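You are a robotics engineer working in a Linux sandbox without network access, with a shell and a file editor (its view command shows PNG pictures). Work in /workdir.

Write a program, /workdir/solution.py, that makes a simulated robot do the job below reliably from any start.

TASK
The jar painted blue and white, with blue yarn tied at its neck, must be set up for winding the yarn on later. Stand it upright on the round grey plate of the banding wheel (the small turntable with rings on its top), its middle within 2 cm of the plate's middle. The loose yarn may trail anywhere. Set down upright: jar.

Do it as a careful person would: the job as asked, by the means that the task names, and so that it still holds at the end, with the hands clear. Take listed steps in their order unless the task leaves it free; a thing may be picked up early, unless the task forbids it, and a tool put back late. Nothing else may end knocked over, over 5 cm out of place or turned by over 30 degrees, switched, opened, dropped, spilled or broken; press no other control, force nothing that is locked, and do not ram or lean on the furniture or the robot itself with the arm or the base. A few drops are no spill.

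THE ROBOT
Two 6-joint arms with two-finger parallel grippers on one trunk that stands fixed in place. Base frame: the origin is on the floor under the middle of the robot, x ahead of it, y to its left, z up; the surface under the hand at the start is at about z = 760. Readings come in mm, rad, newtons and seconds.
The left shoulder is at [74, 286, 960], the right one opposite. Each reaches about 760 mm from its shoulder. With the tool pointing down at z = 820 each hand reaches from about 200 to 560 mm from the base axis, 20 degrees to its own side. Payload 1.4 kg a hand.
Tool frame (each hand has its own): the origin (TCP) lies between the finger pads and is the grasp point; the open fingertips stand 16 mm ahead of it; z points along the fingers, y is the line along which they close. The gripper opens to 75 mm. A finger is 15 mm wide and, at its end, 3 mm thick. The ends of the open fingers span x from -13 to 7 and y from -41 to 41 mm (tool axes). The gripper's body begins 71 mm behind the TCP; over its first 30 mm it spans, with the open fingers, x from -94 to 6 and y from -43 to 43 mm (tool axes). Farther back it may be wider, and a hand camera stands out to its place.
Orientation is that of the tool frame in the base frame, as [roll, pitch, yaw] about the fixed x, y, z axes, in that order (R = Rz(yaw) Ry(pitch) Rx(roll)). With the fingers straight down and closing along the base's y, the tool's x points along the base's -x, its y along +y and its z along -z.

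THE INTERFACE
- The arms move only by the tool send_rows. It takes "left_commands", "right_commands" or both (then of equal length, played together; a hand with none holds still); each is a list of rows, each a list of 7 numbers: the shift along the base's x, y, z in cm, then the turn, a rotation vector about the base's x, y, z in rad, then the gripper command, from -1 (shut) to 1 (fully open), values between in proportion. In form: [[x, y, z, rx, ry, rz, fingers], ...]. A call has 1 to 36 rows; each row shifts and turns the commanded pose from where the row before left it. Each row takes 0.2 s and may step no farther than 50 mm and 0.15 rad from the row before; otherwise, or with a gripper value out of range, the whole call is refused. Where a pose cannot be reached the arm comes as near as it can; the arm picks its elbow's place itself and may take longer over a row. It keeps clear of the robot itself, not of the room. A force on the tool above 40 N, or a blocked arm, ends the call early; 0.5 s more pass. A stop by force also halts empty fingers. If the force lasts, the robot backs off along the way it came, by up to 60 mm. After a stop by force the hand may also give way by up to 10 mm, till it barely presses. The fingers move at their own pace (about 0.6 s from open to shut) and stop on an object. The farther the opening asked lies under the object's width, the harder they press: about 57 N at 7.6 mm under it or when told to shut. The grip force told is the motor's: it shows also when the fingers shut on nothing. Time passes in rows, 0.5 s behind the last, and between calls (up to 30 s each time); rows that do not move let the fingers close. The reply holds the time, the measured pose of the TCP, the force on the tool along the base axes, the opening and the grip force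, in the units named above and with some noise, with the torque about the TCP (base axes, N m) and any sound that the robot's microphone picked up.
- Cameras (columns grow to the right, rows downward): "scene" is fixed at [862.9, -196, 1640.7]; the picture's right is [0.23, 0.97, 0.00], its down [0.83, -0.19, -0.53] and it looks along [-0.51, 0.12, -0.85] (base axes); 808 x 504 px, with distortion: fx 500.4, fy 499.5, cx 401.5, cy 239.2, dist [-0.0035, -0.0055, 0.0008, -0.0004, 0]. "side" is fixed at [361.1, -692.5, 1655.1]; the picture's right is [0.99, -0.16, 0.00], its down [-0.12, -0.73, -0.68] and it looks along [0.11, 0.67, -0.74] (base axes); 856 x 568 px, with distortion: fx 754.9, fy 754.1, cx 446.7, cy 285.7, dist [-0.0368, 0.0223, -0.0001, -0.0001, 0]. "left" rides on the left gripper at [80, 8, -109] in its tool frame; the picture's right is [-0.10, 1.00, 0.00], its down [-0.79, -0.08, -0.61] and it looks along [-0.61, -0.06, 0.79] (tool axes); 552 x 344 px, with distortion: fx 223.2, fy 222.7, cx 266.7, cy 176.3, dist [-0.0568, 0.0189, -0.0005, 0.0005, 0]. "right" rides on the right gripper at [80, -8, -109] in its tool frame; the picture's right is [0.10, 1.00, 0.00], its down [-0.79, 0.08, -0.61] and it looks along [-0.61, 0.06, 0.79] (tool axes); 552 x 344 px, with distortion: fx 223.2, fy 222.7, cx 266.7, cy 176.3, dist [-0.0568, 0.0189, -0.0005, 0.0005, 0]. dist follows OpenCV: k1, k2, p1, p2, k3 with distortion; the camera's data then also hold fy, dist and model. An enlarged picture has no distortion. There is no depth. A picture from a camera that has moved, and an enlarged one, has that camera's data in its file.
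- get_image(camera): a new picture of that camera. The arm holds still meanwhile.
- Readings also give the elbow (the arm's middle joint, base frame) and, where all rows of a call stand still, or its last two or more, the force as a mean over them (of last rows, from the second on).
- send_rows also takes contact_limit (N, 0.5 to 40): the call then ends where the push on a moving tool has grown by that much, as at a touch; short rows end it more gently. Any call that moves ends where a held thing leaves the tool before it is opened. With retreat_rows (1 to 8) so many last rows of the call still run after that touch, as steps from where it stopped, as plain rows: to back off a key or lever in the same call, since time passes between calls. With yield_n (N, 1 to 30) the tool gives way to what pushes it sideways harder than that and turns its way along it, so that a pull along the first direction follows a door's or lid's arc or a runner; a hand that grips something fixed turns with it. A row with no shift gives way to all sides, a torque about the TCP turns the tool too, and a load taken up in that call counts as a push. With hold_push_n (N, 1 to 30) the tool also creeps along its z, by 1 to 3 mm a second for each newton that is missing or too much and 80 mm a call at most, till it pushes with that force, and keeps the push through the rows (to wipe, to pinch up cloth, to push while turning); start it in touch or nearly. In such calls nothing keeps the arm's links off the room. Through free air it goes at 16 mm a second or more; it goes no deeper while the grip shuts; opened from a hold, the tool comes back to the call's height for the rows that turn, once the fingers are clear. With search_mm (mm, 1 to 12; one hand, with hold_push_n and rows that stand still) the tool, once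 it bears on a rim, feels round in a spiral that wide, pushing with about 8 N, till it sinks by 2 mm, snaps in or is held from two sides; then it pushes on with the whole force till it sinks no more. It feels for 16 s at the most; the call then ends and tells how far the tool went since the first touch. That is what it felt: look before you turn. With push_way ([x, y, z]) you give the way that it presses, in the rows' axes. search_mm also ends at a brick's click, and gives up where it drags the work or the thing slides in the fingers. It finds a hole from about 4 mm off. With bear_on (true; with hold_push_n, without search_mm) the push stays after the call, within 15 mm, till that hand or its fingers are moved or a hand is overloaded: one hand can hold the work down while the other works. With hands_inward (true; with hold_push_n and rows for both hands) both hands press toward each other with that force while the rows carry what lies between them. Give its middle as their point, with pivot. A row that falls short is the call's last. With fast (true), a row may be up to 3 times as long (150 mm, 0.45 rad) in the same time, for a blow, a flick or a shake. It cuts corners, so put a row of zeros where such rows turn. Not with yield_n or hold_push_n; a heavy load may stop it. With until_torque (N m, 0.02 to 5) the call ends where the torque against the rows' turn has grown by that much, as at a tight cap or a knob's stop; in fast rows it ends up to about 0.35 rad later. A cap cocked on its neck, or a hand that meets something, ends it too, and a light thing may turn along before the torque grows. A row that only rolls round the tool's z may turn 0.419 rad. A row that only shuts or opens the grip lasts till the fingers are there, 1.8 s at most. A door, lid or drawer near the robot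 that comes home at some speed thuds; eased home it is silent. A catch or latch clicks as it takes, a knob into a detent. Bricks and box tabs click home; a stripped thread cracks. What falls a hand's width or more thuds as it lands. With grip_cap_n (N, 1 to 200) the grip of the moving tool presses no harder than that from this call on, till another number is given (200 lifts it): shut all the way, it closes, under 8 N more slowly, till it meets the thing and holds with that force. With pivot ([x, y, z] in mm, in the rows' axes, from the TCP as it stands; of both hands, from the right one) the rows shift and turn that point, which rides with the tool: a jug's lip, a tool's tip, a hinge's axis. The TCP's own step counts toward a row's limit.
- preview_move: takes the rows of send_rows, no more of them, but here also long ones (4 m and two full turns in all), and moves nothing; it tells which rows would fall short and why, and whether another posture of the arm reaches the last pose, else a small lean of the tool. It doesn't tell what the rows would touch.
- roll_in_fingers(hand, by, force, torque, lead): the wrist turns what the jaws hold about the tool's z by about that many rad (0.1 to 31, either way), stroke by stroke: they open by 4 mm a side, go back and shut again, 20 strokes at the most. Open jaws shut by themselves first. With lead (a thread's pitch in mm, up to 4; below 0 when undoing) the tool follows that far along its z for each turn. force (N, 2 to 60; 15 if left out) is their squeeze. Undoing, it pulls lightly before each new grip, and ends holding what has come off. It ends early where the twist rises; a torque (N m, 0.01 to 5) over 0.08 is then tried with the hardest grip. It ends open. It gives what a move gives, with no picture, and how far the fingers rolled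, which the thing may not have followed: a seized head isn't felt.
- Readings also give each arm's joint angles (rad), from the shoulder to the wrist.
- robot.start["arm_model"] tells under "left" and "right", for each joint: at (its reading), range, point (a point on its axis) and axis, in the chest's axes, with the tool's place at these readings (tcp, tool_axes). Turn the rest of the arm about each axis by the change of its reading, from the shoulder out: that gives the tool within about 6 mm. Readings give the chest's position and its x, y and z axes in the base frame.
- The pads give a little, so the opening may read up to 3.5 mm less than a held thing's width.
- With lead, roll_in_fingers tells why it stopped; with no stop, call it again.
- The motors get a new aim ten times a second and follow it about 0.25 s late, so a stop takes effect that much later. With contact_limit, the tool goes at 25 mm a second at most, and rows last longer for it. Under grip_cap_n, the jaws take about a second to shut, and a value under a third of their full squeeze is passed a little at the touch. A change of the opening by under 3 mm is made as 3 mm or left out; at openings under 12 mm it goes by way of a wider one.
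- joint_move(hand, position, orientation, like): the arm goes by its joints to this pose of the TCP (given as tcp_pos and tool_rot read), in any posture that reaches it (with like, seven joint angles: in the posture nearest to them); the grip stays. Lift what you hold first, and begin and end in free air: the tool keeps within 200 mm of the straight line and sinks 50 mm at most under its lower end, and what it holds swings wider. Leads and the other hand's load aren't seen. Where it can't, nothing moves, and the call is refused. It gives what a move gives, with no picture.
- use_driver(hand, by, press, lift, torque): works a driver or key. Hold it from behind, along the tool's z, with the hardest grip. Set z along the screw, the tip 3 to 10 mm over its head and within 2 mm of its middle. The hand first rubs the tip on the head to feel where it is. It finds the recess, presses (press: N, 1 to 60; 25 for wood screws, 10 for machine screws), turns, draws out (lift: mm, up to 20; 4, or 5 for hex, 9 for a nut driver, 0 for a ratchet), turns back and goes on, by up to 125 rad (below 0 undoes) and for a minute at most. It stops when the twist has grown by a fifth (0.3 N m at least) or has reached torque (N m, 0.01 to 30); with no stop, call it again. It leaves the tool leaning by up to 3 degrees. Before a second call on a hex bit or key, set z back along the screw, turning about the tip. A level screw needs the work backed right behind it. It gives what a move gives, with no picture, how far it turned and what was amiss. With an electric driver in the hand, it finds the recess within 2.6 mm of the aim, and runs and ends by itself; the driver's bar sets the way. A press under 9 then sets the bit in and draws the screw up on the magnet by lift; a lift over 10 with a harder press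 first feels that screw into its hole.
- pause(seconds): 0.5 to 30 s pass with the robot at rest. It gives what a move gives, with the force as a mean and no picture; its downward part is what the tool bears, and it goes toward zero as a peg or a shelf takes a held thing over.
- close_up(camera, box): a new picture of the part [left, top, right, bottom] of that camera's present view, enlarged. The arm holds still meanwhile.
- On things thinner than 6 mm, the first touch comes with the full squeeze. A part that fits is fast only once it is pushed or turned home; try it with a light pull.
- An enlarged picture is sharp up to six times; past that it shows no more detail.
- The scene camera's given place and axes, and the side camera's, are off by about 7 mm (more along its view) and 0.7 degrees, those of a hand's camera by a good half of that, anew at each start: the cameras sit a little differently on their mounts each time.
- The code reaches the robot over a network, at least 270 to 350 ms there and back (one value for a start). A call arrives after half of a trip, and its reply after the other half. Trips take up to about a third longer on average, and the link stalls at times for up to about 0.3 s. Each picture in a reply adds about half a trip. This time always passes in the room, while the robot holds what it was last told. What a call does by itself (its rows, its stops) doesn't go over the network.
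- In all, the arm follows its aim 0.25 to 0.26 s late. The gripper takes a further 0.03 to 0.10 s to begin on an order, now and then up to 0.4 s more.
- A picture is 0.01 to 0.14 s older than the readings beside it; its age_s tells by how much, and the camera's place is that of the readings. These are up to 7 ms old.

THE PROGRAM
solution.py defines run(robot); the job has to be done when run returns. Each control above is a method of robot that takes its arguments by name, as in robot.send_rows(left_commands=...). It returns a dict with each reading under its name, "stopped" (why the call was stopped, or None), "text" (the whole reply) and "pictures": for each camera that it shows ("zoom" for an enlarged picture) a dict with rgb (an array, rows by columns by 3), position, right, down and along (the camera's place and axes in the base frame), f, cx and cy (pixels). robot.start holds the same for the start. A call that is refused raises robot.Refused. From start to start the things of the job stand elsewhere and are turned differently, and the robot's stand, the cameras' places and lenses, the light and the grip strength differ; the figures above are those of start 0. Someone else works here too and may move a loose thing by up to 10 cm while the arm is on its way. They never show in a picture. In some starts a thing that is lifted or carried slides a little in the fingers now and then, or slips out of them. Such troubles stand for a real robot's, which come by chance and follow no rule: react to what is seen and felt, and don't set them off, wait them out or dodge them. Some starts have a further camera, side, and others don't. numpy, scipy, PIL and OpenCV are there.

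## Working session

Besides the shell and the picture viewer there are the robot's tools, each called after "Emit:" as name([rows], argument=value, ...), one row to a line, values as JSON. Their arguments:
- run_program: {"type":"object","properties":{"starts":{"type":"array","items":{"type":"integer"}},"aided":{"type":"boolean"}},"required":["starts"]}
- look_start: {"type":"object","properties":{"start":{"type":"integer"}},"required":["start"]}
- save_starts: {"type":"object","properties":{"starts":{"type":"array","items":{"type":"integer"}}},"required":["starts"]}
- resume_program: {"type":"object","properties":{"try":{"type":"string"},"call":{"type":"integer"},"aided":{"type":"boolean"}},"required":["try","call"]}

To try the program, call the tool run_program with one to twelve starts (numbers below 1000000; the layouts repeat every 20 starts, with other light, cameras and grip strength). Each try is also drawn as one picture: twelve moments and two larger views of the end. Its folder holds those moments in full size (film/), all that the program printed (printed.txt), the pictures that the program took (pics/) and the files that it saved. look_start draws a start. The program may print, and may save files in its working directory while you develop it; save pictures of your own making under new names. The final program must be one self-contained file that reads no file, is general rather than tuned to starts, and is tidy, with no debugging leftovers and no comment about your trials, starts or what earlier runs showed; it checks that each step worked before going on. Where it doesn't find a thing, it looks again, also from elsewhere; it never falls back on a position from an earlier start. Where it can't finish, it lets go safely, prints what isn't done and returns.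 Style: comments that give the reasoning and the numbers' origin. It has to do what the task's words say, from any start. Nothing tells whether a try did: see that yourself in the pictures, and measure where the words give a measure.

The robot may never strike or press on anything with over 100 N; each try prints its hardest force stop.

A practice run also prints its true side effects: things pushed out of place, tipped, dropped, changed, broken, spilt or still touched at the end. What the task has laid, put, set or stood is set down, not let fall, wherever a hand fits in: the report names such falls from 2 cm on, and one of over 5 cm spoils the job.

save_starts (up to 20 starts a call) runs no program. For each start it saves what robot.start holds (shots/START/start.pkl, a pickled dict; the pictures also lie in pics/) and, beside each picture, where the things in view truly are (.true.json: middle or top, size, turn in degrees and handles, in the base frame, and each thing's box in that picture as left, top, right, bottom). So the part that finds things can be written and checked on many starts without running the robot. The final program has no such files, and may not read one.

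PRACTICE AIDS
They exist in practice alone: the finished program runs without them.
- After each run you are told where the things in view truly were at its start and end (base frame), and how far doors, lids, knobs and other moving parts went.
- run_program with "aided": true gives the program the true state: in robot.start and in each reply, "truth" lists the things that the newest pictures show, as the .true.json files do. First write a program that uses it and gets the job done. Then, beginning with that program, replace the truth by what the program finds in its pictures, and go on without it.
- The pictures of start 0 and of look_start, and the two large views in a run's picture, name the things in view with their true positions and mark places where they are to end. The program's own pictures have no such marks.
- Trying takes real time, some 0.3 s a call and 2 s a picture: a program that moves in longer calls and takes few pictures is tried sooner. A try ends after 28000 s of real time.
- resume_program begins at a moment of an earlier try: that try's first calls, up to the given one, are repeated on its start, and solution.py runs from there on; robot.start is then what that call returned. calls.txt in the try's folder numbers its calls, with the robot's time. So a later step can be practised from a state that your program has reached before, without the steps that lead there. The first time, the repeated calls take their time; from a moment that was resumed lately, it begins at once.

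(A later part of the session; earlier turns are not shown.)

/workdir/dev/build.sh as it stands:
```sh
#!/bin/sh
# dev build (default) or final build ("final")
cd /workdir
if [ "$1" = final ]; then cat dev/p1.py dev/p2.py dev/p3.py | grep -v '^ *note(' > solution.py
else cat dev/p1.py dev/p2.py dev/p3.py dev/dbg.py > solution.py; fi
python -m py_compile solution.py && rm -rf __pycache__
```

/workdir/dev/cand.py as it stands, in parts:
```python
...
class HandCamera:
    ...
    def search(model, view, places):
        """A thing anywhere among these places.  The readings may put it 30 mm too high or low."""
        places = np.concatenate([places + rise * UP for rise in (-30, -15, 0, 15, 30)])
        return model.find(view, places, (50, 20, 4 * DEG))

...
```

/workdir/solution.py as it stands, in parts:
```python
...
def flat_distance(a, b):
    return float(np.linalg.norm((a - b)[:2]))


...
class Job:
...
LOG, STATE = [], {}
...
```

Emit:
run_program(starts=[48804,21891,13066,150016,7381,34], aided=true)

```text
start 48804: the program ran to its end; ended at 319 s after 186 calls; force stops 0; side effects: none; picture: runs/028_start48804/film.png
truly, at the start (base frame, mm): leaf-patterned jar middle [709.0, -54.0, 827.0], turned -89.0 degrees; banding wheel top [445.0, 50.0, 820.0], turned -135.0 degrees; glue gun switch middle [255.0, -650.0, 854.0], slid to 0.0 (shut 0.0, open 13.0); pearl flower middle [253.0, -462.0, 762.0], turned -84.0 degrees; pearl flower middle [265.0, -449.0, 762.0], turned -101.0 degrees; pearl flower middle [267.0, -476.0, 762.0], turned 1.0 degrees; pearl flower middle [279.0, -463.0, 762.0], turned -16.0 degrees; pearl flower middle [240.0, -474.0, 762.0], turned -67.0 degrees; pearl flower middle [254.0, -489.0, 762.0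], turned 18.0 degrees; pearl flower middle [278.0, -436.0, 762.0], turned -118.0 degrees; pearl flower middle [281.0, -490.0, 762.0], turned 86.0 degrees; backing card middle [279.0, -463.0, 760.0], turned -135.0 degrees; pearl flower middle [268.0, -503.0, 762.0], turned 103.0 degrees; wooden heart middle [176.0, -480.0, 762.0], turned -135.0 degrees; glitter foam strip middle [319.0, -559.0, 761.0], turned -132.0 degrees; glitter foam strip middle [361.0, -523.0, 761.0], turned -138.0 degrees
truly, at the end (base frame, mm): leaf-patterned jar middle [446.0, 53.0, 888.0], turned -139.0 degrees; banding wheel top [445.0, 50.0, 820.0], turned -132.0 degrees; glue gun switch middle [255.0, -650.0, 854.0], slid to 0.0 (shut 0.0, open 13.0); pearl flower middle [240.0, -474.0, 762.0], turned -67.0 degrees; pearl flower middle [253.0, -462.0, 762.0], turned -84.0 degrees; pearl flower middle [254.0, -489.0, 762.0], turned 18.0 degrees; pearl flower middle [265.0, -449.0, 762.0], turned -101.0 degrees; pearl flower middle [278.0, -436.0, 762.0], turned -118.0 degrees; backing card middle [279.0, -463.0, 760.0], turned -135.0 degrees; pearl flower middle [291.0, -424.0, 762.0], turned -135.0 degrees; wooden heart middle [176.0, -480.0, 762.0], turned -135.0 degrees; glue gun middle [253.0, -645.0, 808.0], turned 120.0 degrees; wooden star middle [144.0, -521.0, 762.0], turned -110.0 degrees; glitter foam strip middle [319.0, -559.0, 761.0], turned -132.0 degrees; hot-melt rod in the glue gun middle [284.0, -699.0, 856.0], slid to 0.0 (shut 0.0, open 46.0); glitter foam strip middle [361.0, -523.0, 761.0], turned -138.0 degrees
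truly, parts that move: glue gun switch slides from 0 (shut) to 13 (open) mm: 0 at the start, 0 to 0 on the way, 0 at the end; banding wheel head turns from 0 (shut) to 360 (open) degrees: -0 at the start, -0 to 3.3 on the way, 2.7 at the end; white tea light button slides from 0 (shut) to 2 (open) mm: -0 at the start, -0 to -0 on the way, -0 at the end; yellow tea light button slides from 0 (shut) to 2 (open) mm: -0 at the start, -0 to -0 on the way, -0 at the end; pink tea light button slides from 0 (shut) to 2 (open) mm: -0 at the start, -0 to -0 on the way, -0 at the end; hot-melt rod in the glue gun slides from 0 (shut) to 46 (open) mm: 0 at the start, 0 to 0 on the way, 0 at the end; glue gun trigger turns from 0 (shut) to 22 (open) degrees: -0 at the start, -0 to -0 on the way, -0 at the end; leaf punch lever turns from 0 (shut) to 14 (open) degrees: -0 at the start, -0 to -0 on the way, -0 at the end
Setback: the right arm stopped: stopped in row 16 (right hand): the held thing left the tool; the commanded pose is now the measured one.
   TEXT ['right hand out of reach, approached as far as the arm can: row 3 (row 3: the arm is stretched; short by 8.0 mm and 0.0 rad)']
Setback: the right arm stopped: stopped in row 26 (right hand): the held thing left the tool; the commanded pose is now the measured one.
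Done: the jar stands 2 mm from the plate's middle.

start 21891: the program ran to its end; ended at 144 s after 92 calls; force stops 0; side effects: none; picture: runs/028_start21891/film.png
truly, at the start (base frame, mm): leaf-patterned jar middle [656.0, -58.0, 827.0], turned 42.0 degrees; banding wheel top [410.0, 14.0, 820.0], turned -135.0 degrees; banding wheel head middle [410.0, 14.0, 814.0], turned to -0.0 degrees (shut 0.0, open 360.0); banding wheel middle [410.0, 14.0, 781.0], turned -135.0 degrees; pearl flower middle [269.0, -473.0, 762.0], turned -50.0 degrees; length of yarn middle [641.0, -219.0, 767.0]; pearl flower middle [284.0, -487.0, 762.0], turned 35.0 degrees; pearl flower middle [271.0, -500.0, 762.0], turned 52.0 degrees; backing card middle [244.0, -499.0, 760.0], turned -135.0 degrees
truly, at the end (base frame, mm): leaf-patterned jar middle [411.0, 16.0, 888.0], turned 43.0 degrees; banding wheel top [410.0, 14.0, 820.0], turned -134.0 degrees; pearl flower middle [243.0, -472.0, 762.0], turned -118.0 degrees; pearl flower middle [255.0, -459.0, 762.0], turned -135.0 degrees; pearl flower middle [257.0, -486.0, 762.0], turned -33.0 degrees; pearl flower middle [269.0, -473.0, 762.0], turned -50.0 degrees; pearl flower middle [230.0, -484.0, 762.0], turned -101.0 degrees; pearl flower middle [244.0, -499.0, 762.0], turned -16.0 degrees; pearl flower middle [271.0, -500.0, 762.0], turned 52.0 degrees; pearl flower middle [284.0, -487.0, 762.0], turned 35.0 degrees; pearl flower middle [217.0, -497.0, 762.0], turned -84.0 degrees; backing card middle [244.0, -499.0, 760.0], turned -135.0 degrees; pearl flower middle [258.0, -513.0, 762.0], turned 69.0 degrees; pearl flower middle [231.0, -511.0, 762.0], turned 1.0 degrees; pearl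 flower middle [245.0, -525.0, 762.0], turned 86.0 degrees; pearl flower middle [204.0, -510.0, 762.0], turned -67.0 degrees
truly, parts that move: banding wheel head turns from 0 (shut) to 360 (open) degrees: -0 at the start, -0.9 to 1.5 on the way, 1.5 at the end; white tea light button slides from 0 (shut) to 2 (open) mm: -0 at the start, -0 to -0 on the way, -0 at the end; glue gun switch slides from 0 (shut) to 13 (open) mm: 0 at the start, 0 to 0 on the way, 0 at the end; hot-melt rod in the glue gun slides from 0 (shut) to 46 (open) mm: 0 at the start, 0 to 0 on the way, 0 at the end; glue gun trigger turns from 0 (shut) to 22 (open) degrees: -0 at the start, -0 to -0 on the way, -0 at the end; leaf punch lever turns from 0 (shut) to 14 (open) degrees: -0 at the start, -0 to -0 on the way, -0 at the end
Done: the jar stands 2 mm from the plate's middle.

start 13066: the program ran to its end; ended at 142 s after 92 calls; force stops 0; side effects: none; picture: runs/028_start13066/film.png
truly, at the start (base frame, mm): leaf-patterned jar middle [672.0, 13.0, 827.0], turned 16.0 degrees; banding wheel top [481.0, 85.0, 820.0], turned -135.0 degrees; banding wheel head middle [481.0, 85.0, 814.0], turned to -0.0 degrees (shut 0.0, open 360.0); banding wheel middle [481.0, 85.0, 781.0], turned -135.0 degrees; length of yarn middle [572.0, -56.0, 768.0]; pearl flower middle [326.0, -388.0, 762.0], turned -135.0 degrees; pearl flower middle [313.0, -401.0, 762.0], turned -118.0 degrees; pearl flower middle [340.0, -402.0, 762.0], turned -50.0 degrees; pearl flower middle [301.0, -414.0, 762.0], turned -101.0 degrees; pearl flower middle [327.0, -415.0, 762.0], turned -33.0 degrees; pearl flower middle [288.0, -426.0, 762.0], turned -84.0 degrees; pearl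 flower middle [354.0, -416.0, 762.0], turned 35.0 degrees; pearl flower middle [315.0, -428.0, 762.0], turned -16.0 degrees; backing card middle [315.0, -428.0, 760.0], turned -135.0 degrees; pearl flower middle [342.0, -429.0, 762.0], turned 52.0 degrees; pearl flower middle [275.0, -439.0, 762.0], turned -67.0 degrees
truly, at the end (base frame, mm): leaf-patterned jar middle [484.0, 87.0, 888.0], turned 40.0 degrees; banding wheel top [481.0, 85.0, 820.0], turned -130.0 degrees; glue gun switch middle [291.0, -614.0, 854.0], slid to 0.0 (shut 0.0, open 13.0); glue gun middle [288.0, -610.0, 808.0], turned 120.0 degrees; hot-melt rod in the glue gun middle [319.0, -664.0, 856.0], slid to 0.0 (shut 0.0, open 46.0); wooden heart middle [212.0, -445.0, 762.0], turned -135.0 degrees; pearl flower middle [275.0, -439.0, 762.0], turned -67.0 degrees; pearl flower middle [289.0, -453.0, 762.0], turned 18.0 degrees; pearl flower middle [303.0, -467.0, 762.0], turned 103.0 degrees; pearl flower middle [288.0, -426.0, 762.0], turned -84.0 degrees; wooden star middle [179.0, -485.0, 762.0], turned -110.0 degrees; pearl flower middle [302.0, -440.0, 762.0], turned 1.0 degrees; pearl flower middle [316.0, -455.0, 762.0], turned 86.0 degrees; pearl flower middle [301.0, -414.0, 762.0], turned -101.0 degrees; pearl flower middle [315.0, -428.0, 762.0], turned -16.0 degrees; pearl flower middle [329.0, -442.0, 762.0], turned 69.0 degrees
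truly, parts that move: banding wheel head turns from 0 (shut) to 360 (open) degrees: -0 at the start, -0 to 4.8 on the way, 4.8 at the end; white tea light button slides from 0 (shut) to 2 (open) mm: -0 at the start, -0 to -0 on the way, -0 at the end; glue gun switch slides from 0 (shut) to 13 (open) mm: 0 at the start, 0 to 0 on the way, 0 at the end; hot-melt rod in the glue gun slides from 0 (shut) to 46 (open) mm: 0 at the start, 0 to 0 on the way, 0 at the end
Done: the jar stands 4 mm from the plate's middle.

start 150016: the program ran to its end; ended at 147 s after 94 calls; force stops 0; side effects: none; picture: runs/028_start150016/film.png
truly, at the start (base frame, mm): leaf-patterned jar middle [583.0, -38.0, 829.0], turned -84.0 degrees; banding wheel top [445.0, 49.0, 820.0], turned -135.0 degrees; banding wheel head middle [445.0, 49.0, 814.0], turned to -0.0 degrees (shut 0.0, open 360.0); banding wheel middle [445.0, 49.0, 781.0], turned -135.0 degrees; length of yarn middle [530.0, -132.0, 768.0]; pearl flower middle [291.0, -424.0, 762.0], turned -135.0 degrees; pearl flower middle [278.0, -436.0, 762.0], turned -118.0 degrees; pearl flower middle [305.0, -438.0, 762.0], turned -50.0 degrees; pearl flower middle [265.0, -449.0, 762.0], turned -101.0 degrees; pearl flower middle [292.0, -450.0, 762.0], turned -33.0 degrees; pearl flower middle [319.0, -452.0, 762.0], turned 35.0 degrees
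truly, at the end (base frame, mm): leaf-patterned jar middle [450.0, 44.0, 888.0], turned -40.0 degrees; glue gun switch middle [255.0, -650.0, 854.0], slid to 0.0 (shut 0.0, open 13.0); pearl flower middle [240.0, -474.0, 762.0], turned -67.0 degrees; pearl flower middle [252.0, -462.0, 762.0], turned -84.0 degrees; pearl flower middle [254.0, -489.0, 762.0], turned 18.0 degrees; pearl flower middle [267.0, -476.0, 762.0], turned 1.0 degrees; pearl flower middle [265.0, -449.0, 762.0], turned -101.0 degrees; pearl flower middle [279.0, -463.0, 762.0], turned -16.0 degrees; backing card middle [279.0, -463.0, 760.0], turned -135.0 degrees; pearl flower middle [278.0, -436.0, 762.0], turned -118.0 degrees; pearl flower middle [291.0, -424.0, 762.0], turned -135.0 degrees; wooden heart middle [176.0, -480.0, 762.0], turned -135.0 degrees; pearl flower middle [319.0, -452.0, 762.0], turned 35.0 degrees; glue gun middle [253.0, -645.0, 808.0], turned 120.0 degrees; wooden star middle [144.0, -521.0, 762.0], turned -110.0 degrees; glitter foam strip middle [319.0, -559.0, 761.0], turned -132.0 degrees
truly, parts that move: banding wheel head turns from 0 (shut) to 360 (open) degrees: -0 at the start, -0 to 4.8 on the way, 2 at the end; glue gun switch slides from 0 (shut) to 13 (open) mm: 0 at the start, 0 to 0 on the way, 0 at the end
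Done: the jar stands 6 mm from the plate's middle.

start 7381: the program ran to its end; ended at 254 s after 151 calls; force stops 0; side effects: none; picture: runs/028_start7381/film.png
truly, at the start (base frame, mm): leaf-patterned jar middle [763.0, -89.0, 827.0], turned 55.0 degrees; banding wheel top [516.0, 191.0, 820.0], turned -135.0 degrees; glue gun switch middle [326.0, -508.0, 854.0], slid to 0.0 (shut 0.0, open 13.0); hot-melt rod in the glue gun middle [355.0, -558.0, 856.0], slid to 0.0 (shut 0.0, open 46.0); glue gun middle [323.0, -504.0, 808.0], turned 120.0 degrees; glue gun trigger middle [328.0, -511.0, 793.0], turned to -0.0 degrees (shut 0.0, open 22.0); wooden star middle [214.0, -379.0, 762.0], turned -110.0 degrees; wooden heart middle [176.0, -410.0, 762.0], turned -85.0 degrees; wooden heart middle [247.0, -339.0, 762.0], turned -135.0 degrees; pearl flower middle [325.0, -347.0, 762.0], turned 18.0 degrees; pearl flower middle [310.0, -333.0, 762.0], turned -67.0 degrees; glitter foam strip middle [390.0, -418.0, 761.0], turned -132.0 degrees; pearl flower middle [337.0, -334.0, 762.0], turned 1.0 degrees; pearl flower middle [323.0, -320.0, 762.0], turned -84.0 degrees; wooden star middle [145.0, -450.0, 762.0], turned -60.0 degrees; backing card middle [350.0, -322.0, 760.0], turned -135.0 degrees
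truly, at the end (base frame, mm): leaf-patterned jar middle [517.0, 193.0, 888.0], turned 44.0 degrees; banding wheel top [516.0, 191.0, 820.0], turned -137.0 degrees; glue gun switch middle [326.0, -508.0, 854.0], slid to 0.0 (shut 0.0, open 13.0); hot-melt rod in the glue gun middle [355.0, -558.0, 856.0], slid to 0.0 (shut 0.0, open 46.0); glue gun middle [323.0, -504.0, 808.0], turned 120.0 degrees; glue gun trigger middle [328.0, -511.0, 793.0], turned to -0.0 degrees (shut 0.0, open 22.0); wooden heart middle [176.0, -410.0, 762.0], turned -85.0 degrees; wooden star middle [214.0, -379.0, 762.0], turned -110.0 degrees; wooden star middle [145.0, -450.0, 762.0], turned -60.0 degrees; wooden heart middle [247.0, -339.0, 762.0], turned -135.0 degrees; pearl flower middle [325.0, -347.0, 762.0], turned 18.0 degrees; pearl flower middle [310.0, -333.0, 762.0], turned -67.0 degrees; glitter foam strip middle [390.0, -418.0, 761.0], turned -132.0 degrees; pearl flower middle [337.0, -334.0, 762.0], turned 1.0 degrees; pearl flower middle [323.0, -320.0, 762.0], turned -84.0 degrees; hair dryer middle [170.0, -647.0, 793.0], turned 43.0 degrees
truly, parts that move: glue gun switch slides from 0 (shut) to 13 (open) mm: 0 at the start, 0 to 0 on the way, 0 at the end; hot-melt rod in the glue gun slides from 0 (shut) to 46 (open) mm: 0 at the start, 0 to 0 on the way, 0 at the end; glue gun trigger turns from 0 (shut) to 22 (open) degrees: -0 at the start, -0 to -0 on the way, -0 at the end; leaf punch lever turns from 0 (shut) to 14 (open) degrees: -0 at the start, -0 to -0 on the way, -0 at the end; banding wheel head turns from 0 (shut) to 360 (open) degrees: -0 at the start, -2.9 to -0 on the way, -2.2 at the end; yellow tea light button slides from 0 (shut) to 2 (open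) mm: -0 at the start, -0 to -0 on the way, -0 at the end; white tea light button slides from 0 (shut) to 2 (open) mm: -0 at the start, -0 to -0 on the way, -0 at the end; pink tea light button slides from 0 (shut) to 2 (open) mm: -0 at the start, -0 to -0 on the way, -0 at the end
Done: the jar stands 2 mm from the plate's middle.

start 34: the program ran to its end; ended at 133 s after 93 calls; force stops 0; side effects: none; picture: runs/028_start34/film.png
truly, at the start (base frame, mm): leaf-patterned jar middle [552.0, -58.0, 827.0], turned 162.0 degrees; banding wheel top [410.0, 14.0, 820.0], turned -135.0 degrees; banding wheel head middle [410.0, 14.0, 814.0], turned to -0.0 degrees (shut 0.0, open 360.0); banding wheel middle [410.0, 14.0, 781.0], turned -135.0 degrees; pearl flower middle [255.0, -459.0, 762.0], turned -135.0 degrees; pearl flower middle [269.0, -473.0, 762.0], turned -50.0 degrees; pearl flower middle [243.0, -472.0, 762.0], turned -118.0 degrees; pearl flower middle [284.0, -487.0, 762.0], turned 35.0 degrees; pearl flower middle [257.0, -486.0, 762.0], turned -33.0 degrees; pearl flower middle [230.0, -484.0, 762.0], turned -101.0 degrees; pearl flower middle [271.0, -500.0, 762.0], turned 52.0 degrees; pearl flower middle [244.0, -498.0, 762.0], turned -16.0 degrees; backing card middle [244.0, -498.0, 760.0], turned -135.0 degrees; pearl flower middle [217.0, -497.0, 762.0], turned -84.0 degrees; pearl flower middle [258.0, -513.0, 762.0], turned 69.0 degrees; pearl flower middle [231.0, -511.0, 762.0], turned 1.0 degrees
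truly, at the end (base frame, mm): leaf-patterned jar middle [411.0, 12.0, 888.0], turned 139.0 degrees; pearl flower middle [243.0, -472.0, 762.0], turned -118.0 degrees; pearl flower middle [255.0, -459.0, 762.0], turned -135.0 degrees; pearl flower middle [257.0, -486.0, 762.0], turned -33.0 degrees; pearl flower middle [269.0, -473.0, 762.0], turned -50.0 degrees; pearl flower middle [230.0, -484.0, 762.0], turned -101.0 degrees; pearl flower middle [244.0, -498.0, 762.0], turned -16.0 degrees; pearl flower middle [271.0, -500.0, 762.0], turned 52.0 degrees; pearl flower middle [284.0, -487.0, 762.0], turned 35.0 degrees; pearl flower middle [217.0, -497.0, 762.0], turned -84.0 degrees; backing card middle [244.0, -498.0, 760.0], turned -135.0 degrees; pearl flower middle [258.0, -513.0, 762.0], turned 69.0 degrees; pearl flower middle [231.0, -511.0, 762.0], turned 1.0 degrees; pearl flower middle [245.0, -525.0, 762.0], turned 86.0 degrees; pearl flower middle [204.0, -510.0, 762.0], turned -67.0 degrees; pearl flower middle [219.0, -524.0, 762.0], turned 18.0 degrees
truly, parts that move: banding wheel head turns from 0 (shut) to 360 (open) degrees: -0 at the start, -0.1 to 2.3 on the way, 2.3 at the end
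Done: the jar stands 2 mm from the plate's middle.
```

```bash
cd /workdir/runs; cut -c1-170 028_start48804/trace.txt | grep -v "plate s\| way \|approach\|sided\|track" | sed -n '2,60p'
```

```text
 20.2 far <[708.3 -46.8 757.7] t[ 1.  -0.9] s0.80> [ 3.8 -0.2 -4.4] 0.8 
 20.2 plan right 130.0 70.0 15.0 (array([-93.1, -36.4,   0. ]), np.float64(-54.99999999999999)) 
 41.1 look [-2.  -0.7  0.7] 63.7 
 47.5 carry [ -6.8  -0.5 -10.5] 2.2 63.7 T[708.0, -54.0] 760.0 2
 49.2 carry [ -8.2  -1.3 -10.8] 3.4 63.7 T[707.0, -54.0] 760.0 3
 50.8 carry [ -7.3  -1.6 -11. ] 4.4 63.7 T[707.0, -54.0] 760.0 2
 52.5 carry [-1.7  0.6 -6.8] 9.6 63.7 T[712.0, -52.0] 766.0 1
 54.2 carry [ -1.6   0.6 -11.5] 10.1 63.7 T[711.0, -52.0] 766.0 1
 55.9 carry [ 0.4 -0.6 -2.5] 19.6 63.7 T[713.0, -53.0] 776.0 1
 55.9 look [-1.8 -1.7  0. ] 63.7 
Setback: the right arm stopped: stopped in row 16 (right hand): the held thing left the tool; the commanded pose is now the measured one.
 71.7 carry [ 2.1 -0.1  6.9] 76.9 74.9 T[685.0, -52.0] 760.0 1
 73.9 carry [-0.3 -0.2 -2.9] 86.0 74.9 T[685.0, -52.0] 760.0 1
 75.7 carry [-0.1  0.2  2.8] 100.9 74.9 T[685.0, -52.0] 760.0 1
 77.7 carry [-0.2 -0.  -1.6] 111.3 74.9 T[685.0, -52.0] 760.0 1
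 77.7 look None 74.9 
 95.2 survey <[691.3 -49.2 755.9] t[ 0.7 -1.3] s0.81> <[450.   47.7 810. ] t[-0.2 -0. ] s0.96> <[686.6 -50.3 761.9] t[ 0.8 -0.8] s0.74> <[446.1  46.  827.9] t[-0.1 -0.1] 
108.6 far <[683.5 -44.9 759.2] t[ 1.6 -1.7] s0.73> [ 3.8 -0.2 -4.4] 0.8 
108.6 plan right 105.0 75.0 38.2 None 
129.4 sink [-0.3  0.7 30.6] 74.9 T[685.0, -52.0] 760.0 1
131.1 sink [ 1.8 -1.5 27.4] 74.9 T[685.0, -52.0] 760.0 1
132.7 sink [ 0.3  1.1 18.4] 74.9 T[685.0, -52.0] 760.0 1
134.4 sink [-0.8  0.9  7.6] 74.9 T[685.0, -52.0] 760.0 1
136.2 sink [-0.2 -0.1 -2. ] 74.9 T[685.0, -52.0] 760.0 1
137.8 look [-1.3  0.9 -3. ] 71.9 
144.7 carry [ -6.   -0.1 -11.4] 1.9 71.9 T[685.0, -52.0] 760.0 2
146.3 carry [ -5.4  -0.8 -10. ] 3.9 71.9 T[686.0, -52.0] 761.0 2
148.0 carry [-1.4 -0.5 -7.3] 8.6 71.9 T[688.0, -52.0] 766.0 1
149.7 carry [ -1.2  -0.6 -10.9] 9.7 71.9 T[688.0, -52.0] 766.0 1
151.4 carry [ 0.6 -0.2 -2.4] 19.3 71.9 T[690.0, -52.0] 776.0 1
151.4 look [-0.5  0.6 -3. ] 71.9 
153.4 carry [-1.1 -0.6 -2.9] 25.1 71.9 T[689.0, -53.0] 781.0 1
153.4 look [-1.1  0.8 -2.8] 71.9 
Setback: the right arm stopped: stopped in row 26 (right hand): the held thing left the tool; the commanded pose is now the measured one.
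165.4 carry [ -3.8  -1.  -13.1] 63.0 74.6 T[610.0, -19.0] 760.0 2
167.1 carry [-0.6  0.8 -0.8] 74.2 74.6 T[610.0, -19.0] 760.0 2
168.7 carry [0.  0.3 1.5] 87.7 74.6 T[610.0, -19.0] 760.0 2
170.4 carry [1.8 0.6 0.8] 100.6 74.6 T[610.0, -19.0] 760.0 2
172.1 carry [-0.3 -1.2 -1.7] 110.8 74.6 T[610.0, -19.0] 760.0 2
172.1 look None 74.6 
186.4 survey <[620.2 -19.5 757.3] t[-1.9  0.9] s0.76> <[450.   47.7 810. ] t[-0.2 -0. ] s0.96> <[614.2 -23.4 766.7] t[-2.   1.6] s0.86> <[446.   46.3 827.6] t[-0.2 -0.1] 
199.4 far <[611.7 -14.5 759. ] t[-0.9  0.7] s0.79> [ 3.8 -0.2 -4.4] 0.8 
199.4 plan right 105.0 55.0 13.6 None 
218.4 sink [ 2.2  1.  36. ] 74.6 T[610.0, -19.0] 760.0 2
220.1 sink [ 1.1  1.  28.5] 74.6 T[610.0, -18.0] 760.0 2
221.7 sink [ 1.   0.2 21.8] 74.6 T[610.0, -18.0] 760.0 2
223.4 sink [ 1.3 -0.9 17. ] 74.6 T[610.0, -18.0] 760.0 2
225.0 sink [ 0.4 -0.3  9. ] 74.6 T[610.0, -18.0] 760.0 2
226.7 sink [-0.7  0.4  1.6] 74.6 T[610.0, -18.0] 760.0 2
228.5 look [-1.1  1.6  2.2] 71.6 
233.8 carry [ -8.5  -0.6 -10.9] 0.4 71.6 T[607.0, -19.0] 760.0 2
235.6 carry [ -9.   -2.6 -11.3] 1.1 71.6 T[607.0, -20.0] 761.0 2
237.2 carry [ -7.   -3.8 -10.4] 2.7 71.6 T[608.0, -21.0] 761.0 2
238.9 carry [-1.5 -1.2 -8. ] 6.7 71.6 T[612.0, -20.0] 765.0 2
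240.6 carry [ -2.7  -1.8 -11.2] 7.5 71.6 T[612.0, -20.0] 765.0 2
242.2 carry [ 1.8 -0.8  0.8] 20.4 71.6 T[615.0, -20.0] 778.0 3
242.2 look [-1.6  1.1  2.3] 71.6 
244.2 carry [1.8 0.9 0.1] 28.1 71.6 T[616.0, -19.0] 786.0 2
244.2 look [-1.7  1.8  2.1] 71.6 
```

```bash
cd /workdir; dev/build.sh; cat >> solution.py <<'E'

_find = Job.find
def find(self):
    jar, plate = _find(self)
    if STATE.get('lied'): return jar, plate
    STATE['lied'] = True
    k = int(np.argmin([flat_distance(jar.at, np.array([*p, 0.])) for p in ((672,13),(599,-159),(656,-58),(764,189))]))
    if k == 0: jar = replace(jar, at=jar.at + [-30, -90, 0])
    if k == 1: jar = replace(jar, at=jar.at + [10, -30, 0])
    if k >= 2:
        d = np.array([-20, 95., 0]) if k == 2 else np.array([-60, -70., 0])
        plate = replace(plate, at=plate.at + d)
        for c in self.cameras: c.plate = replace(c.plate, at=c.plate.at + d)
    print('stale mode', k)
    return jar, plate
Job.find = find
E
```

```text
(no output)
```

Emit:
run_program(starts=[6,8,11,2], aided=true)

```text
start 6: the program ran to its end; ended at 173 s after 106 calls; force stops 0; side effects: none; picture: runs/029_start6/film.png
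truly, at the start (base frame, mm): leaf-patterned jar middle [672.0, 13.0, 827.0], turned 16.0 degrees; banding wheel top [481.0, 85.0, 820.0], turned -135.0 degrees; banding wheel head middle [481.0, 85.0, 814.0], turned to -0.0 degrees (shut 0.0, open 360.0); banding wheel middle [481.0, 85.0, 781.0], turned -135.0 degrees; pearl flower middle [326.0, -388.0, 762.0], turned -135.0 degrees; pearl flower middle [313.0, -401.0, 762.0], turned -118.0 degrees; length of yarn middle [572.0, -56.0, 768.0]; pearl flower middle [340.0, -402.0, 762.0], turned -50.0 degrees; pearl flower middle [301.0, -414.0, 762.0], turned -101.0 degrees; pearl flower middle [327.0, -415.0, 762.0], turned -33.0 degrees; pearl flower middle [288.0, -426.0, 762.0], turned -84.0 degrees; pearl flower middle [354.0, -416.0, 762.0], turned 35.0 degrees; pearl flower middle [315.0, -428.0, 762.0], turned -16.0 degrees; backing card middle [315.0, -428.0, 760.0], turned -135.0 degrees; pearl flower middle [275.0, -439.0, 762.0], turned -67.0 degrees; pearl flower middle [342.0, -429.0, 762.0], turned 52.0 degrees
truly, at the end (base frame, mm): leaf-patterned jar middle [482.0, 86.0, 888.0], turned 36.0 degrees; banding wheel top [481.0, 85.0, 820.0], turned -136.0 degrees; glue gun switch middle [291.0, -614.0, 854.0], slid to 0.0 (shut 0.0, open 13.0); glue gun middle [288.0, -610.0, 808.0], turned 120.0 degrees; hot-melt rod in the glue gun middle [319.0, -664.0, 856.0], slid to 0.0 (shut 0.0, open 46.0); wooden heart middle [212.0, -445.0, 762.0], turned -135.0 degrees; pearl flower middle [275.0, -439.0, 762.0], turned -67.0 degrees; pearl flower middle [289.0, -453.0, 762.0], turned 18.0 degrees; pearl flower middle [288.0, -426.0, 762.0], turned -84.0 degrees; wooden star middle [179.0,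 -485.0, 762.0], turned -110.0 degrees; pearl flower middle [301.0, -414.0, 762.0], turned -101.0 degrees; pearl flower middle [315.0, -428.0, 762.0], turned -16.0 degrees; glue gun trigger middle [292.0, -617.0, 793.0], turned to -0.0 degrees (shut 0.0, open 22.0); backing card middle [315.0, -428.0, 760.0], turned -135.0 degrees; pearl flower middle [313.0, -401.0, 762.0], turned -118.0 degrees; pearl flower middle [327.0, -415.0, 762.0], turned -33.0 degrees
truly, parts that move: banding wheel head turns from 0 (shut) to 360 (open) degrees: -0 at the start, -2.6 to -0 on the way, -0.9 at the end; glue gun switch slides from 0 (shut) to 13 (open) mm: 0 at the start, 0 to 0 on the way, 0 at the end; hot-melt rod in the glue gun slides from 0 (shut) to 46 (open) mm: 0 at the start, 0 to 0 on the way, 0 at the end; glue gun trigger turns from 0 (shut) to 22 (open) degrees: -0 at the start, -0 to -0 on the way, -0 at the end
stale mode 0
Setback: the jar is no longer where it was seen.
Done: the jar stands 1 mm from the plate's middle.

start 8: the program ran to its end; ended at 159 s after 104 calls; force stops 0; side effects: none; picture: runs/029_start8/film.png
truly, at the start (base frame, mm): leaf-patterned jar middle [599.0, -159.0, 827.0], turned -170.0 degrees; banding wheel top [445.0, -21.0, 820.0], turned -135.0 degrees; banding wheel head middle [445.0, -21.0, 814.0], turned to -0.0 degrees (shut 0.0, open 360.0); banding wheel middle [445.0, -21.0, 781.0], turned -135.0 degrees; pearl flower middle [291.0, -494.0, 762.0], turned -135.0 degrees; pearl flower middle [278.0, -507.0, 762.0], turned -118.0 degrees; pearl flower middle [305.0, -508.0, 762.0], turned -50.0 degrees; pearl flower middle [265.0, -520.0, 762.0], turned -101.0 degrees; pearl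 flower middle [292.0, -521.0, 762.0], turned -33.0 degrees; pearl flower middle [319.0, -522.0, 762.0], turned 35.0 degrees; pearl flower middle [253.0, -532.0, 762.0], turned -84.0 degrees; pearl flower middle [279.0, -534.0, 762.0], turned -16.0 degrees; backing card middle [279.0, -534.0, 760.0], turned -135.0 degrees; pearl flower middle [306.0, -535.0, 762.0], turned 52.0 degrees
truly, at the end (base frame, mm): leaf-patterned jar middle [447.0, -19.0, 888.0], turned -144.0 degrees; banding wheel top [445.0, -21.0, 820.0], turned -132.0 degrees; pearl flower middle [278.0, -507.0, 762.0], turned -118.0 degrees; pearl flower middle [265.0, -520.0, 762.0], turned -101.0 degrees; pearl flower middle [291.0, -494.0, 762.0], turned -135.0 degrees; pearl flower middle [253.0, -532.0, 762.0], turned -84.0 degrees; pearl flower middle [292.0, -521.0, 762.0], turned -33.0 degrees; pearl flower middle [279.0, -534.0, 762.0], turned -16.0 degrees; pearl flower middle [305.0, -508.0, 762.0], turned -50.0 degrees; pearl flower middle [240.0, -545.0, 762.0], turned -67.0 degrees; pearl flower middle [267.0, -547.0, 762.0], turned 1.0 degrees; backing card middle [279.0, -534.0, 760.0], turned -135.0 degrees; pearl flower middle [254.0, -559.0, 762.0], turned 18.0 degrees; pearl flower middle [306.0, -535.0, 762.0], turned 52.0 degrees; pearl flower middle [294.0, -548.0, 762.0], turned 69.0 degrees; pearl flower middle [319.0, -522.0, 762.0], turned 35.0 degrees
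truly, parts that move: banding wheel head turns from 0 (shut) to 360 (open) degrees: -0 at the start, -0 to 3.6 on the way, 2.7 at the end; yellow tea light button slides from 0 (shut) to 2 (open) mm: -0 at the start, -0 to -0 on the way, -0 at the end
stale mode 1
Setback: the jar is no longer where it was seen.
Done: the jar stands 4 mm from the plate's middle.

start 11: the program ran to its end; ended at 138 s after 92 calls; force stops 0; side effects: none; picture: runs/029_start11/film.png
truly, at the start (base frame, mm): leaf-patterned jar middle [656.0, -58.0, 827.0], turned 42.0 degrees; banding wheel top [410.0, 14.0, 820.0], turned -135.0 degrees; banding wheel head middle [410.0, 14.0, 814.0], turned to -0.0 degrees (shut 0.0, open 360.0); banding wheel middle [410.0, 14.0, 781.0], turned -135.0 degrees; pearl flower middle [255.0, -459.0, 762.0], turned -135.0 degrees; pearl flower middle [269.0, -473.0, 762.0], turned -50.0 degrees; pearl flower middle [243.0, -472.0, 762.0], turned -118.0 degrees; pearl flower middle [284.0, -487.0, 762.0], turned 35.0 degrees; pearl flower middle [257.0, -486.0, 762.0], turned -33.0 degrees; pearl flower middle [230.0, -484.0, 762.0], turned -101.0 degrees; pearl flower middle [271.0, -500.0, 762.0], turned 52.0 degrees; length of yarn middle [641.0, -219.0, 767.0]; pearl flower middle [244.0, -498.0, 762.0], turned -16.0 degrees; backing card middle [244.0, -498.0, 760.0], turned -135.0 degrees; pearl flower middle [217.0, -497.0, 762.0], turned -84.0 degrees; pearl flower middle [258.0, -513.0, 762.0], turned 69.0 degrees
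truly, at the end (base frame, mm): leaf-patterned jar middle [413.0, 17.0, 888.0], turned 43.0 degrees; banding wheel top [410.0, 14.0, 820.0], turned -135.0 degrees; pearl flower middle [243.0, -472.0, 762.0], turned -118.0 degrees; pearl flower middle [255.0, -459.0, 762.0], turned -135.0 degrees; pearl flower middle [257.0, -486.0, 762.0], turned -33.0 degrees; pearl flower middle [269.0, -473.0, 762.0], turned -50.0 degrees; pearl flower middle [230.0, -484.0, 762.0], turned -101.0 degrees; pearl flower middle [244.0, -498.0, 762.0], turned -16.0 degrees; pearl flower middle [271.0, -500.0, 762.0], turned 52.0 degrees; pearl flower middle [284.0, -487.0, 762.0], turned 35.0 degrees; pearl flower middle [217.0, -497.0, 762.0], turned -84.0 degrees; backing card middle [244.0, -498.0, 760.0], turned -135.0 degrees; pearl flower middle [231.0, -511.0, 762.0], turned 1.0 degrees; pearl flower middle [258.0, -513.0, 762.0], turned 69.0 degrees; pearl flower middle [245.0, -525.0, 762.0], turned 86.0 degrees; pearl flower middle [204.0, -510.0, 762.0], turned -67.0 degrees
truly, parts that move: banding wheel head turns from 0 (shut) to 360 (open) degrees: -0 at the start, -0.1 to 0.3 on the way, -0.1 at the end; white tea light button slides from 0 (shut) to 2 (open) mm: -0 at the start, -0 to -0 on the way, -0 at the end
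stale mode 2
Done: the jar stands 4 mm from the plate's middle.

start 2: the program ran to its end; ended at 217 s after 130 calls; force stops 0; side effects: none; picture: runs/029_start2/film.png
truly, at the start (base frame, mm): leaf-patterned jar middle [764.0, 189.0, 827.0], turned 7.0 degrees; banding wheel top [587.0, -120.0, 820.0], turned -45.0 degrees; square glass jar middle [332.0, 467.0, 822.0], turned -45.0 degrees; paint brush middle [287.0, 564.0, 765.0], turned 43.0 degrees; paint brush middle [263.0, 597.0, 765.0], turned 45.0 degrees; paint brush middle [237.0, 631.0, 765.0], turned 47.0 degrees; rinsing glass middle [449.0, 583.0, 815.0], turned -45.0 degrees; banding wheel head middle [587.0, -120.0, 814.0], turned to -0.0 degrees (shut 0.0, open 360.0); wooden plaque middle [385.0, 725.0, 766.0], turned -41.0 degrees; banding wheel middle [587.0, -120.0, 781.0], turned -45.0 degrees; square glass jar middle [594.0, 559.0, 822.0], turned -45.0 degrees; old label middle [620.0, 533.0, 809.0], turned 45.0 degrees; brush pot middle [447.0, 800.0, 807.0], turned -45.0 degrees
truly, at the end (base frame, mm): leaf-patterned jar middle [586.0, -123.0, 888.0], turned -34.0 degrees; banding wheel top [587.0, -120.0, 820.0], turned -46.0 degrees; square glass jar middle [332.0, 467.0, 822.0], turned -45.0 degrees; paint brush middle [287.0, 564.0, 765.0], turned 43.0 degrees; paint brush middle [263.0, 597.0, 765.0], turned 45.0 degrees; paint brush middle [237.0, 631.0, 765.0], turned 47.0 degrees; rinsing glass middle [449.0, 583.0, 815.0], turned -45.0 degrees; wooden plaque middle [385.0, 725.0, 766.0], turned -41.0 degrees; square glass jar middle [594.0, 559.0, 822.0], turned -45.0 degrees; old label middle [620.0, 533.0, 809.0], turned 45.0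 degrees; brush pot middle [447.0, 800.0, 807.0], turned -45.0 degrees
truly, parts that move: banding wheel head turns from 0 (shut) to 360 (open) degrees: -0 at the start, -0.9 to 0.5 on the way, -0.9 at the end; white tea light button slides from 0 (shut) to 2 (open) mm: -0 at the start, -0 to -0 on the way, -0 at the end; pink tea light button slides from 0 (shut) to 2 (open) mm: -0 at the start, -0 to -0 on the way, -0 at the end; yellow tea light button slides from 0 (shut) to 2 (open) mm: -0 at the start, -0 to -0 on the way, -0 at the end
stale mode 3
Setback: the fingers did not get to their place on the jar.
Done: the jar stands 4 mm from the plate's middle.
```

```bash
cd /workdir; cut -c1-120 runs/029_start2/trace.txt | grep "sink\|approach 3\|Setback\|plan"; python - <<'E'
import glob,re,numpy as np
vec=lambda s:np.array([float(x) for x in s.split()])
D=[];lags=[]
for f in sorted(glob.glob('runs/02[1-8]_*/trace.txt')):
    surv=None;seq=None
    for l in open(f):
        if ' survey ' in l:
            P=re.findall(r'<\[([^\]]*)\] t\[[^\]]*\] s([0-9.]+)>',l)
            pairs=[(min(float(P[i][1]),float(P[i+1][1])),vec(P[i][0])) for i in range(0,len(P)-1,2)]
            surv=max(pairs,key=lambda p:p[0])[1]
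        m=re.search(r' far <\[([^\]]*)\]',l)
        if m: D.append((np.linalg.norm((vec(m[1])-surv)[:2]),f.split('/')[1]))
        m=re.search(r'approach 3 \[([^\]]*)\]',l)
        if m: seq=[vec(m[1])[2]]; lags.append((f.split('/')[1],seq))
        m=re.search(r'sink \[([^\]]*)\]',l)
        if m: seq.append(vec(m[1])[2])
print(len(D),[(round(d),n) for d,n in sorted(D)[-6:]])
ok=[(round(max(8*k-(s[0]-a) for k,a in enumerate(s) if a>=2.5)),n) for n,s in lags if s[0]>20 and s[-1]<4]
print(len(ok),sorted(ok)[-10:]); print([(n,np.round(s).tolist()) for n,s in lags if s[0]>20 and s[-1]>=4])
E
```

```text
 18.9 plan left 105.0 75.0 11.8 None 
 38.8 approach 3 [ 0.3  1.1 40.6] yaw 8 
 40.9 sink [ 1.   0.3 37.2] 74.9 T[764.0, 189.0] 760.0 0
 42.5 sink [ 0.3  0.9 29.6] 74.9 T[764.0, 189.0] 760.0 0
 44.2 sink [ 1.  -0.  28.1] 74.9 T[764.0, 189.0] 760.0 0
 45.8 sink [ 1.5 -0.7 21.2] 74.9 T[765.0, 189.0] 760.0 0
 47.4 sink [ 2.  -0.2 20.7] 74.9 T[765.0, 189.0] 760.0 0
 49.1 sink [ 3.2 -0.3 20.8] 74.9 T[765.0, 189.0] 760.0 0
 50.7 sink [ 2.9 -0.8 20. ] 74.9 T[765.0, 189.0] 760.0 0
Setback: the fingers did not get to their place on the jar.
 97.7 plan left 105.0 75.0 10.5 None 
117.2 approach 3 [-5.4 -0.5 39.5] yaw 7 
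119.5 sink [-0.6  0.4 32.5] 74.9 T[764.0, 189.0] 760.0 0
121.2 sink [-0.3 -0.7 20.9] 74.9 T[764.0, 189.0] 760.0 0
122.8 sink [ 1.9  0.5 18.1] 74.9 T[764.0, 189.0] 760.0 0
124.4 sink [ 1.   0.5 13. ] 74.9 T[764.0, 189.0] 760.0 0
126.1 sink [0.6 0.4 0.1] 74.9 T[764.0, 189.0] 760.0 0Traceback (most recent call last):
  File "<stdin>", line 16, in <module>
AttributeError: 'NoneType' object has no attribute 'append'
```

```bash
cd /workdir; ls dev; cat dev/build.sh; wc -l dev/p*.py; ls runs | tail -20
```

```text
base.py
build.sh
cand.py
col.py
common.py
crops.py
dbg.py
final_025.py
fitprof.py
jm.py
kin.py
leaf.pkl
m1.png
m2.png
m3.png
mont.py
ov.py
p1.py
p1_020.py
p1_024.py
p1_old.py
p2.py
p2_020.py
p2_mid.py
p3.py
p3_020.py
p3_024.py
p3_mid.py
p3_neck.py
p3x.py
p3y.py
p3z.py
pk.py
prof.pkl
showlog.py
summ.py
t1.py
t10.py
t11.py
t12.py
t13.py
t14.py
t15.py
t16.py
t17.py
t18.py
t19.py
t2.py
t20.py
t21.py
t22.pkl
t22.py
t23.py
t24.py
t25.py
t3.py
t4.py
t5.py
t6.py
t7.py
t8.py
t9.py
tips.py
tips2.py
tn.py
util.py
x1.py
x2.py
x3.py
#!/bin/sh
# dev build (default) or final build ("final")
cd /workdir
if [ "$1" = final ]; then cat dev/p1.py dev/p2.py dev/p3.py | grep -v '^ *note(' > solution.py
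else cat dev/p1.py dev/p2.py dev/p3.py dev/dbg.py > solution.py; fi
python -m py_compile solution.py && rm -rf __pycache__
   431 dev/p1.py
   429 dev/p1_020.py
   429 dev/p1_024.py
   378 dev/p1_old.py
   247 dev/p2.py
   210 dev/p2_020.py
   159 dev/p2_mid.py
   522 dev/p3.py
   441 dev/p3_020.py
   502 dev/p3_024.py
   300 dev/p3_mid.py
   255 dev/p3_neck.py
    93 dev/p3x.py
    24 dev/p3y.py
    13 dev/p3z.py
     8 dev/pk.py
  4441 total
027_start13066
027_start166697
027_start21891
027_start305512
027_start4455
027_start53318
027_start718276
027_start829999
027_start87653
027_start912334
028_start13066
028_start150016
028_start21891
028_start34
028_start48804
028_start7381
029_start11
029_start2
029_start6
029_start8
```

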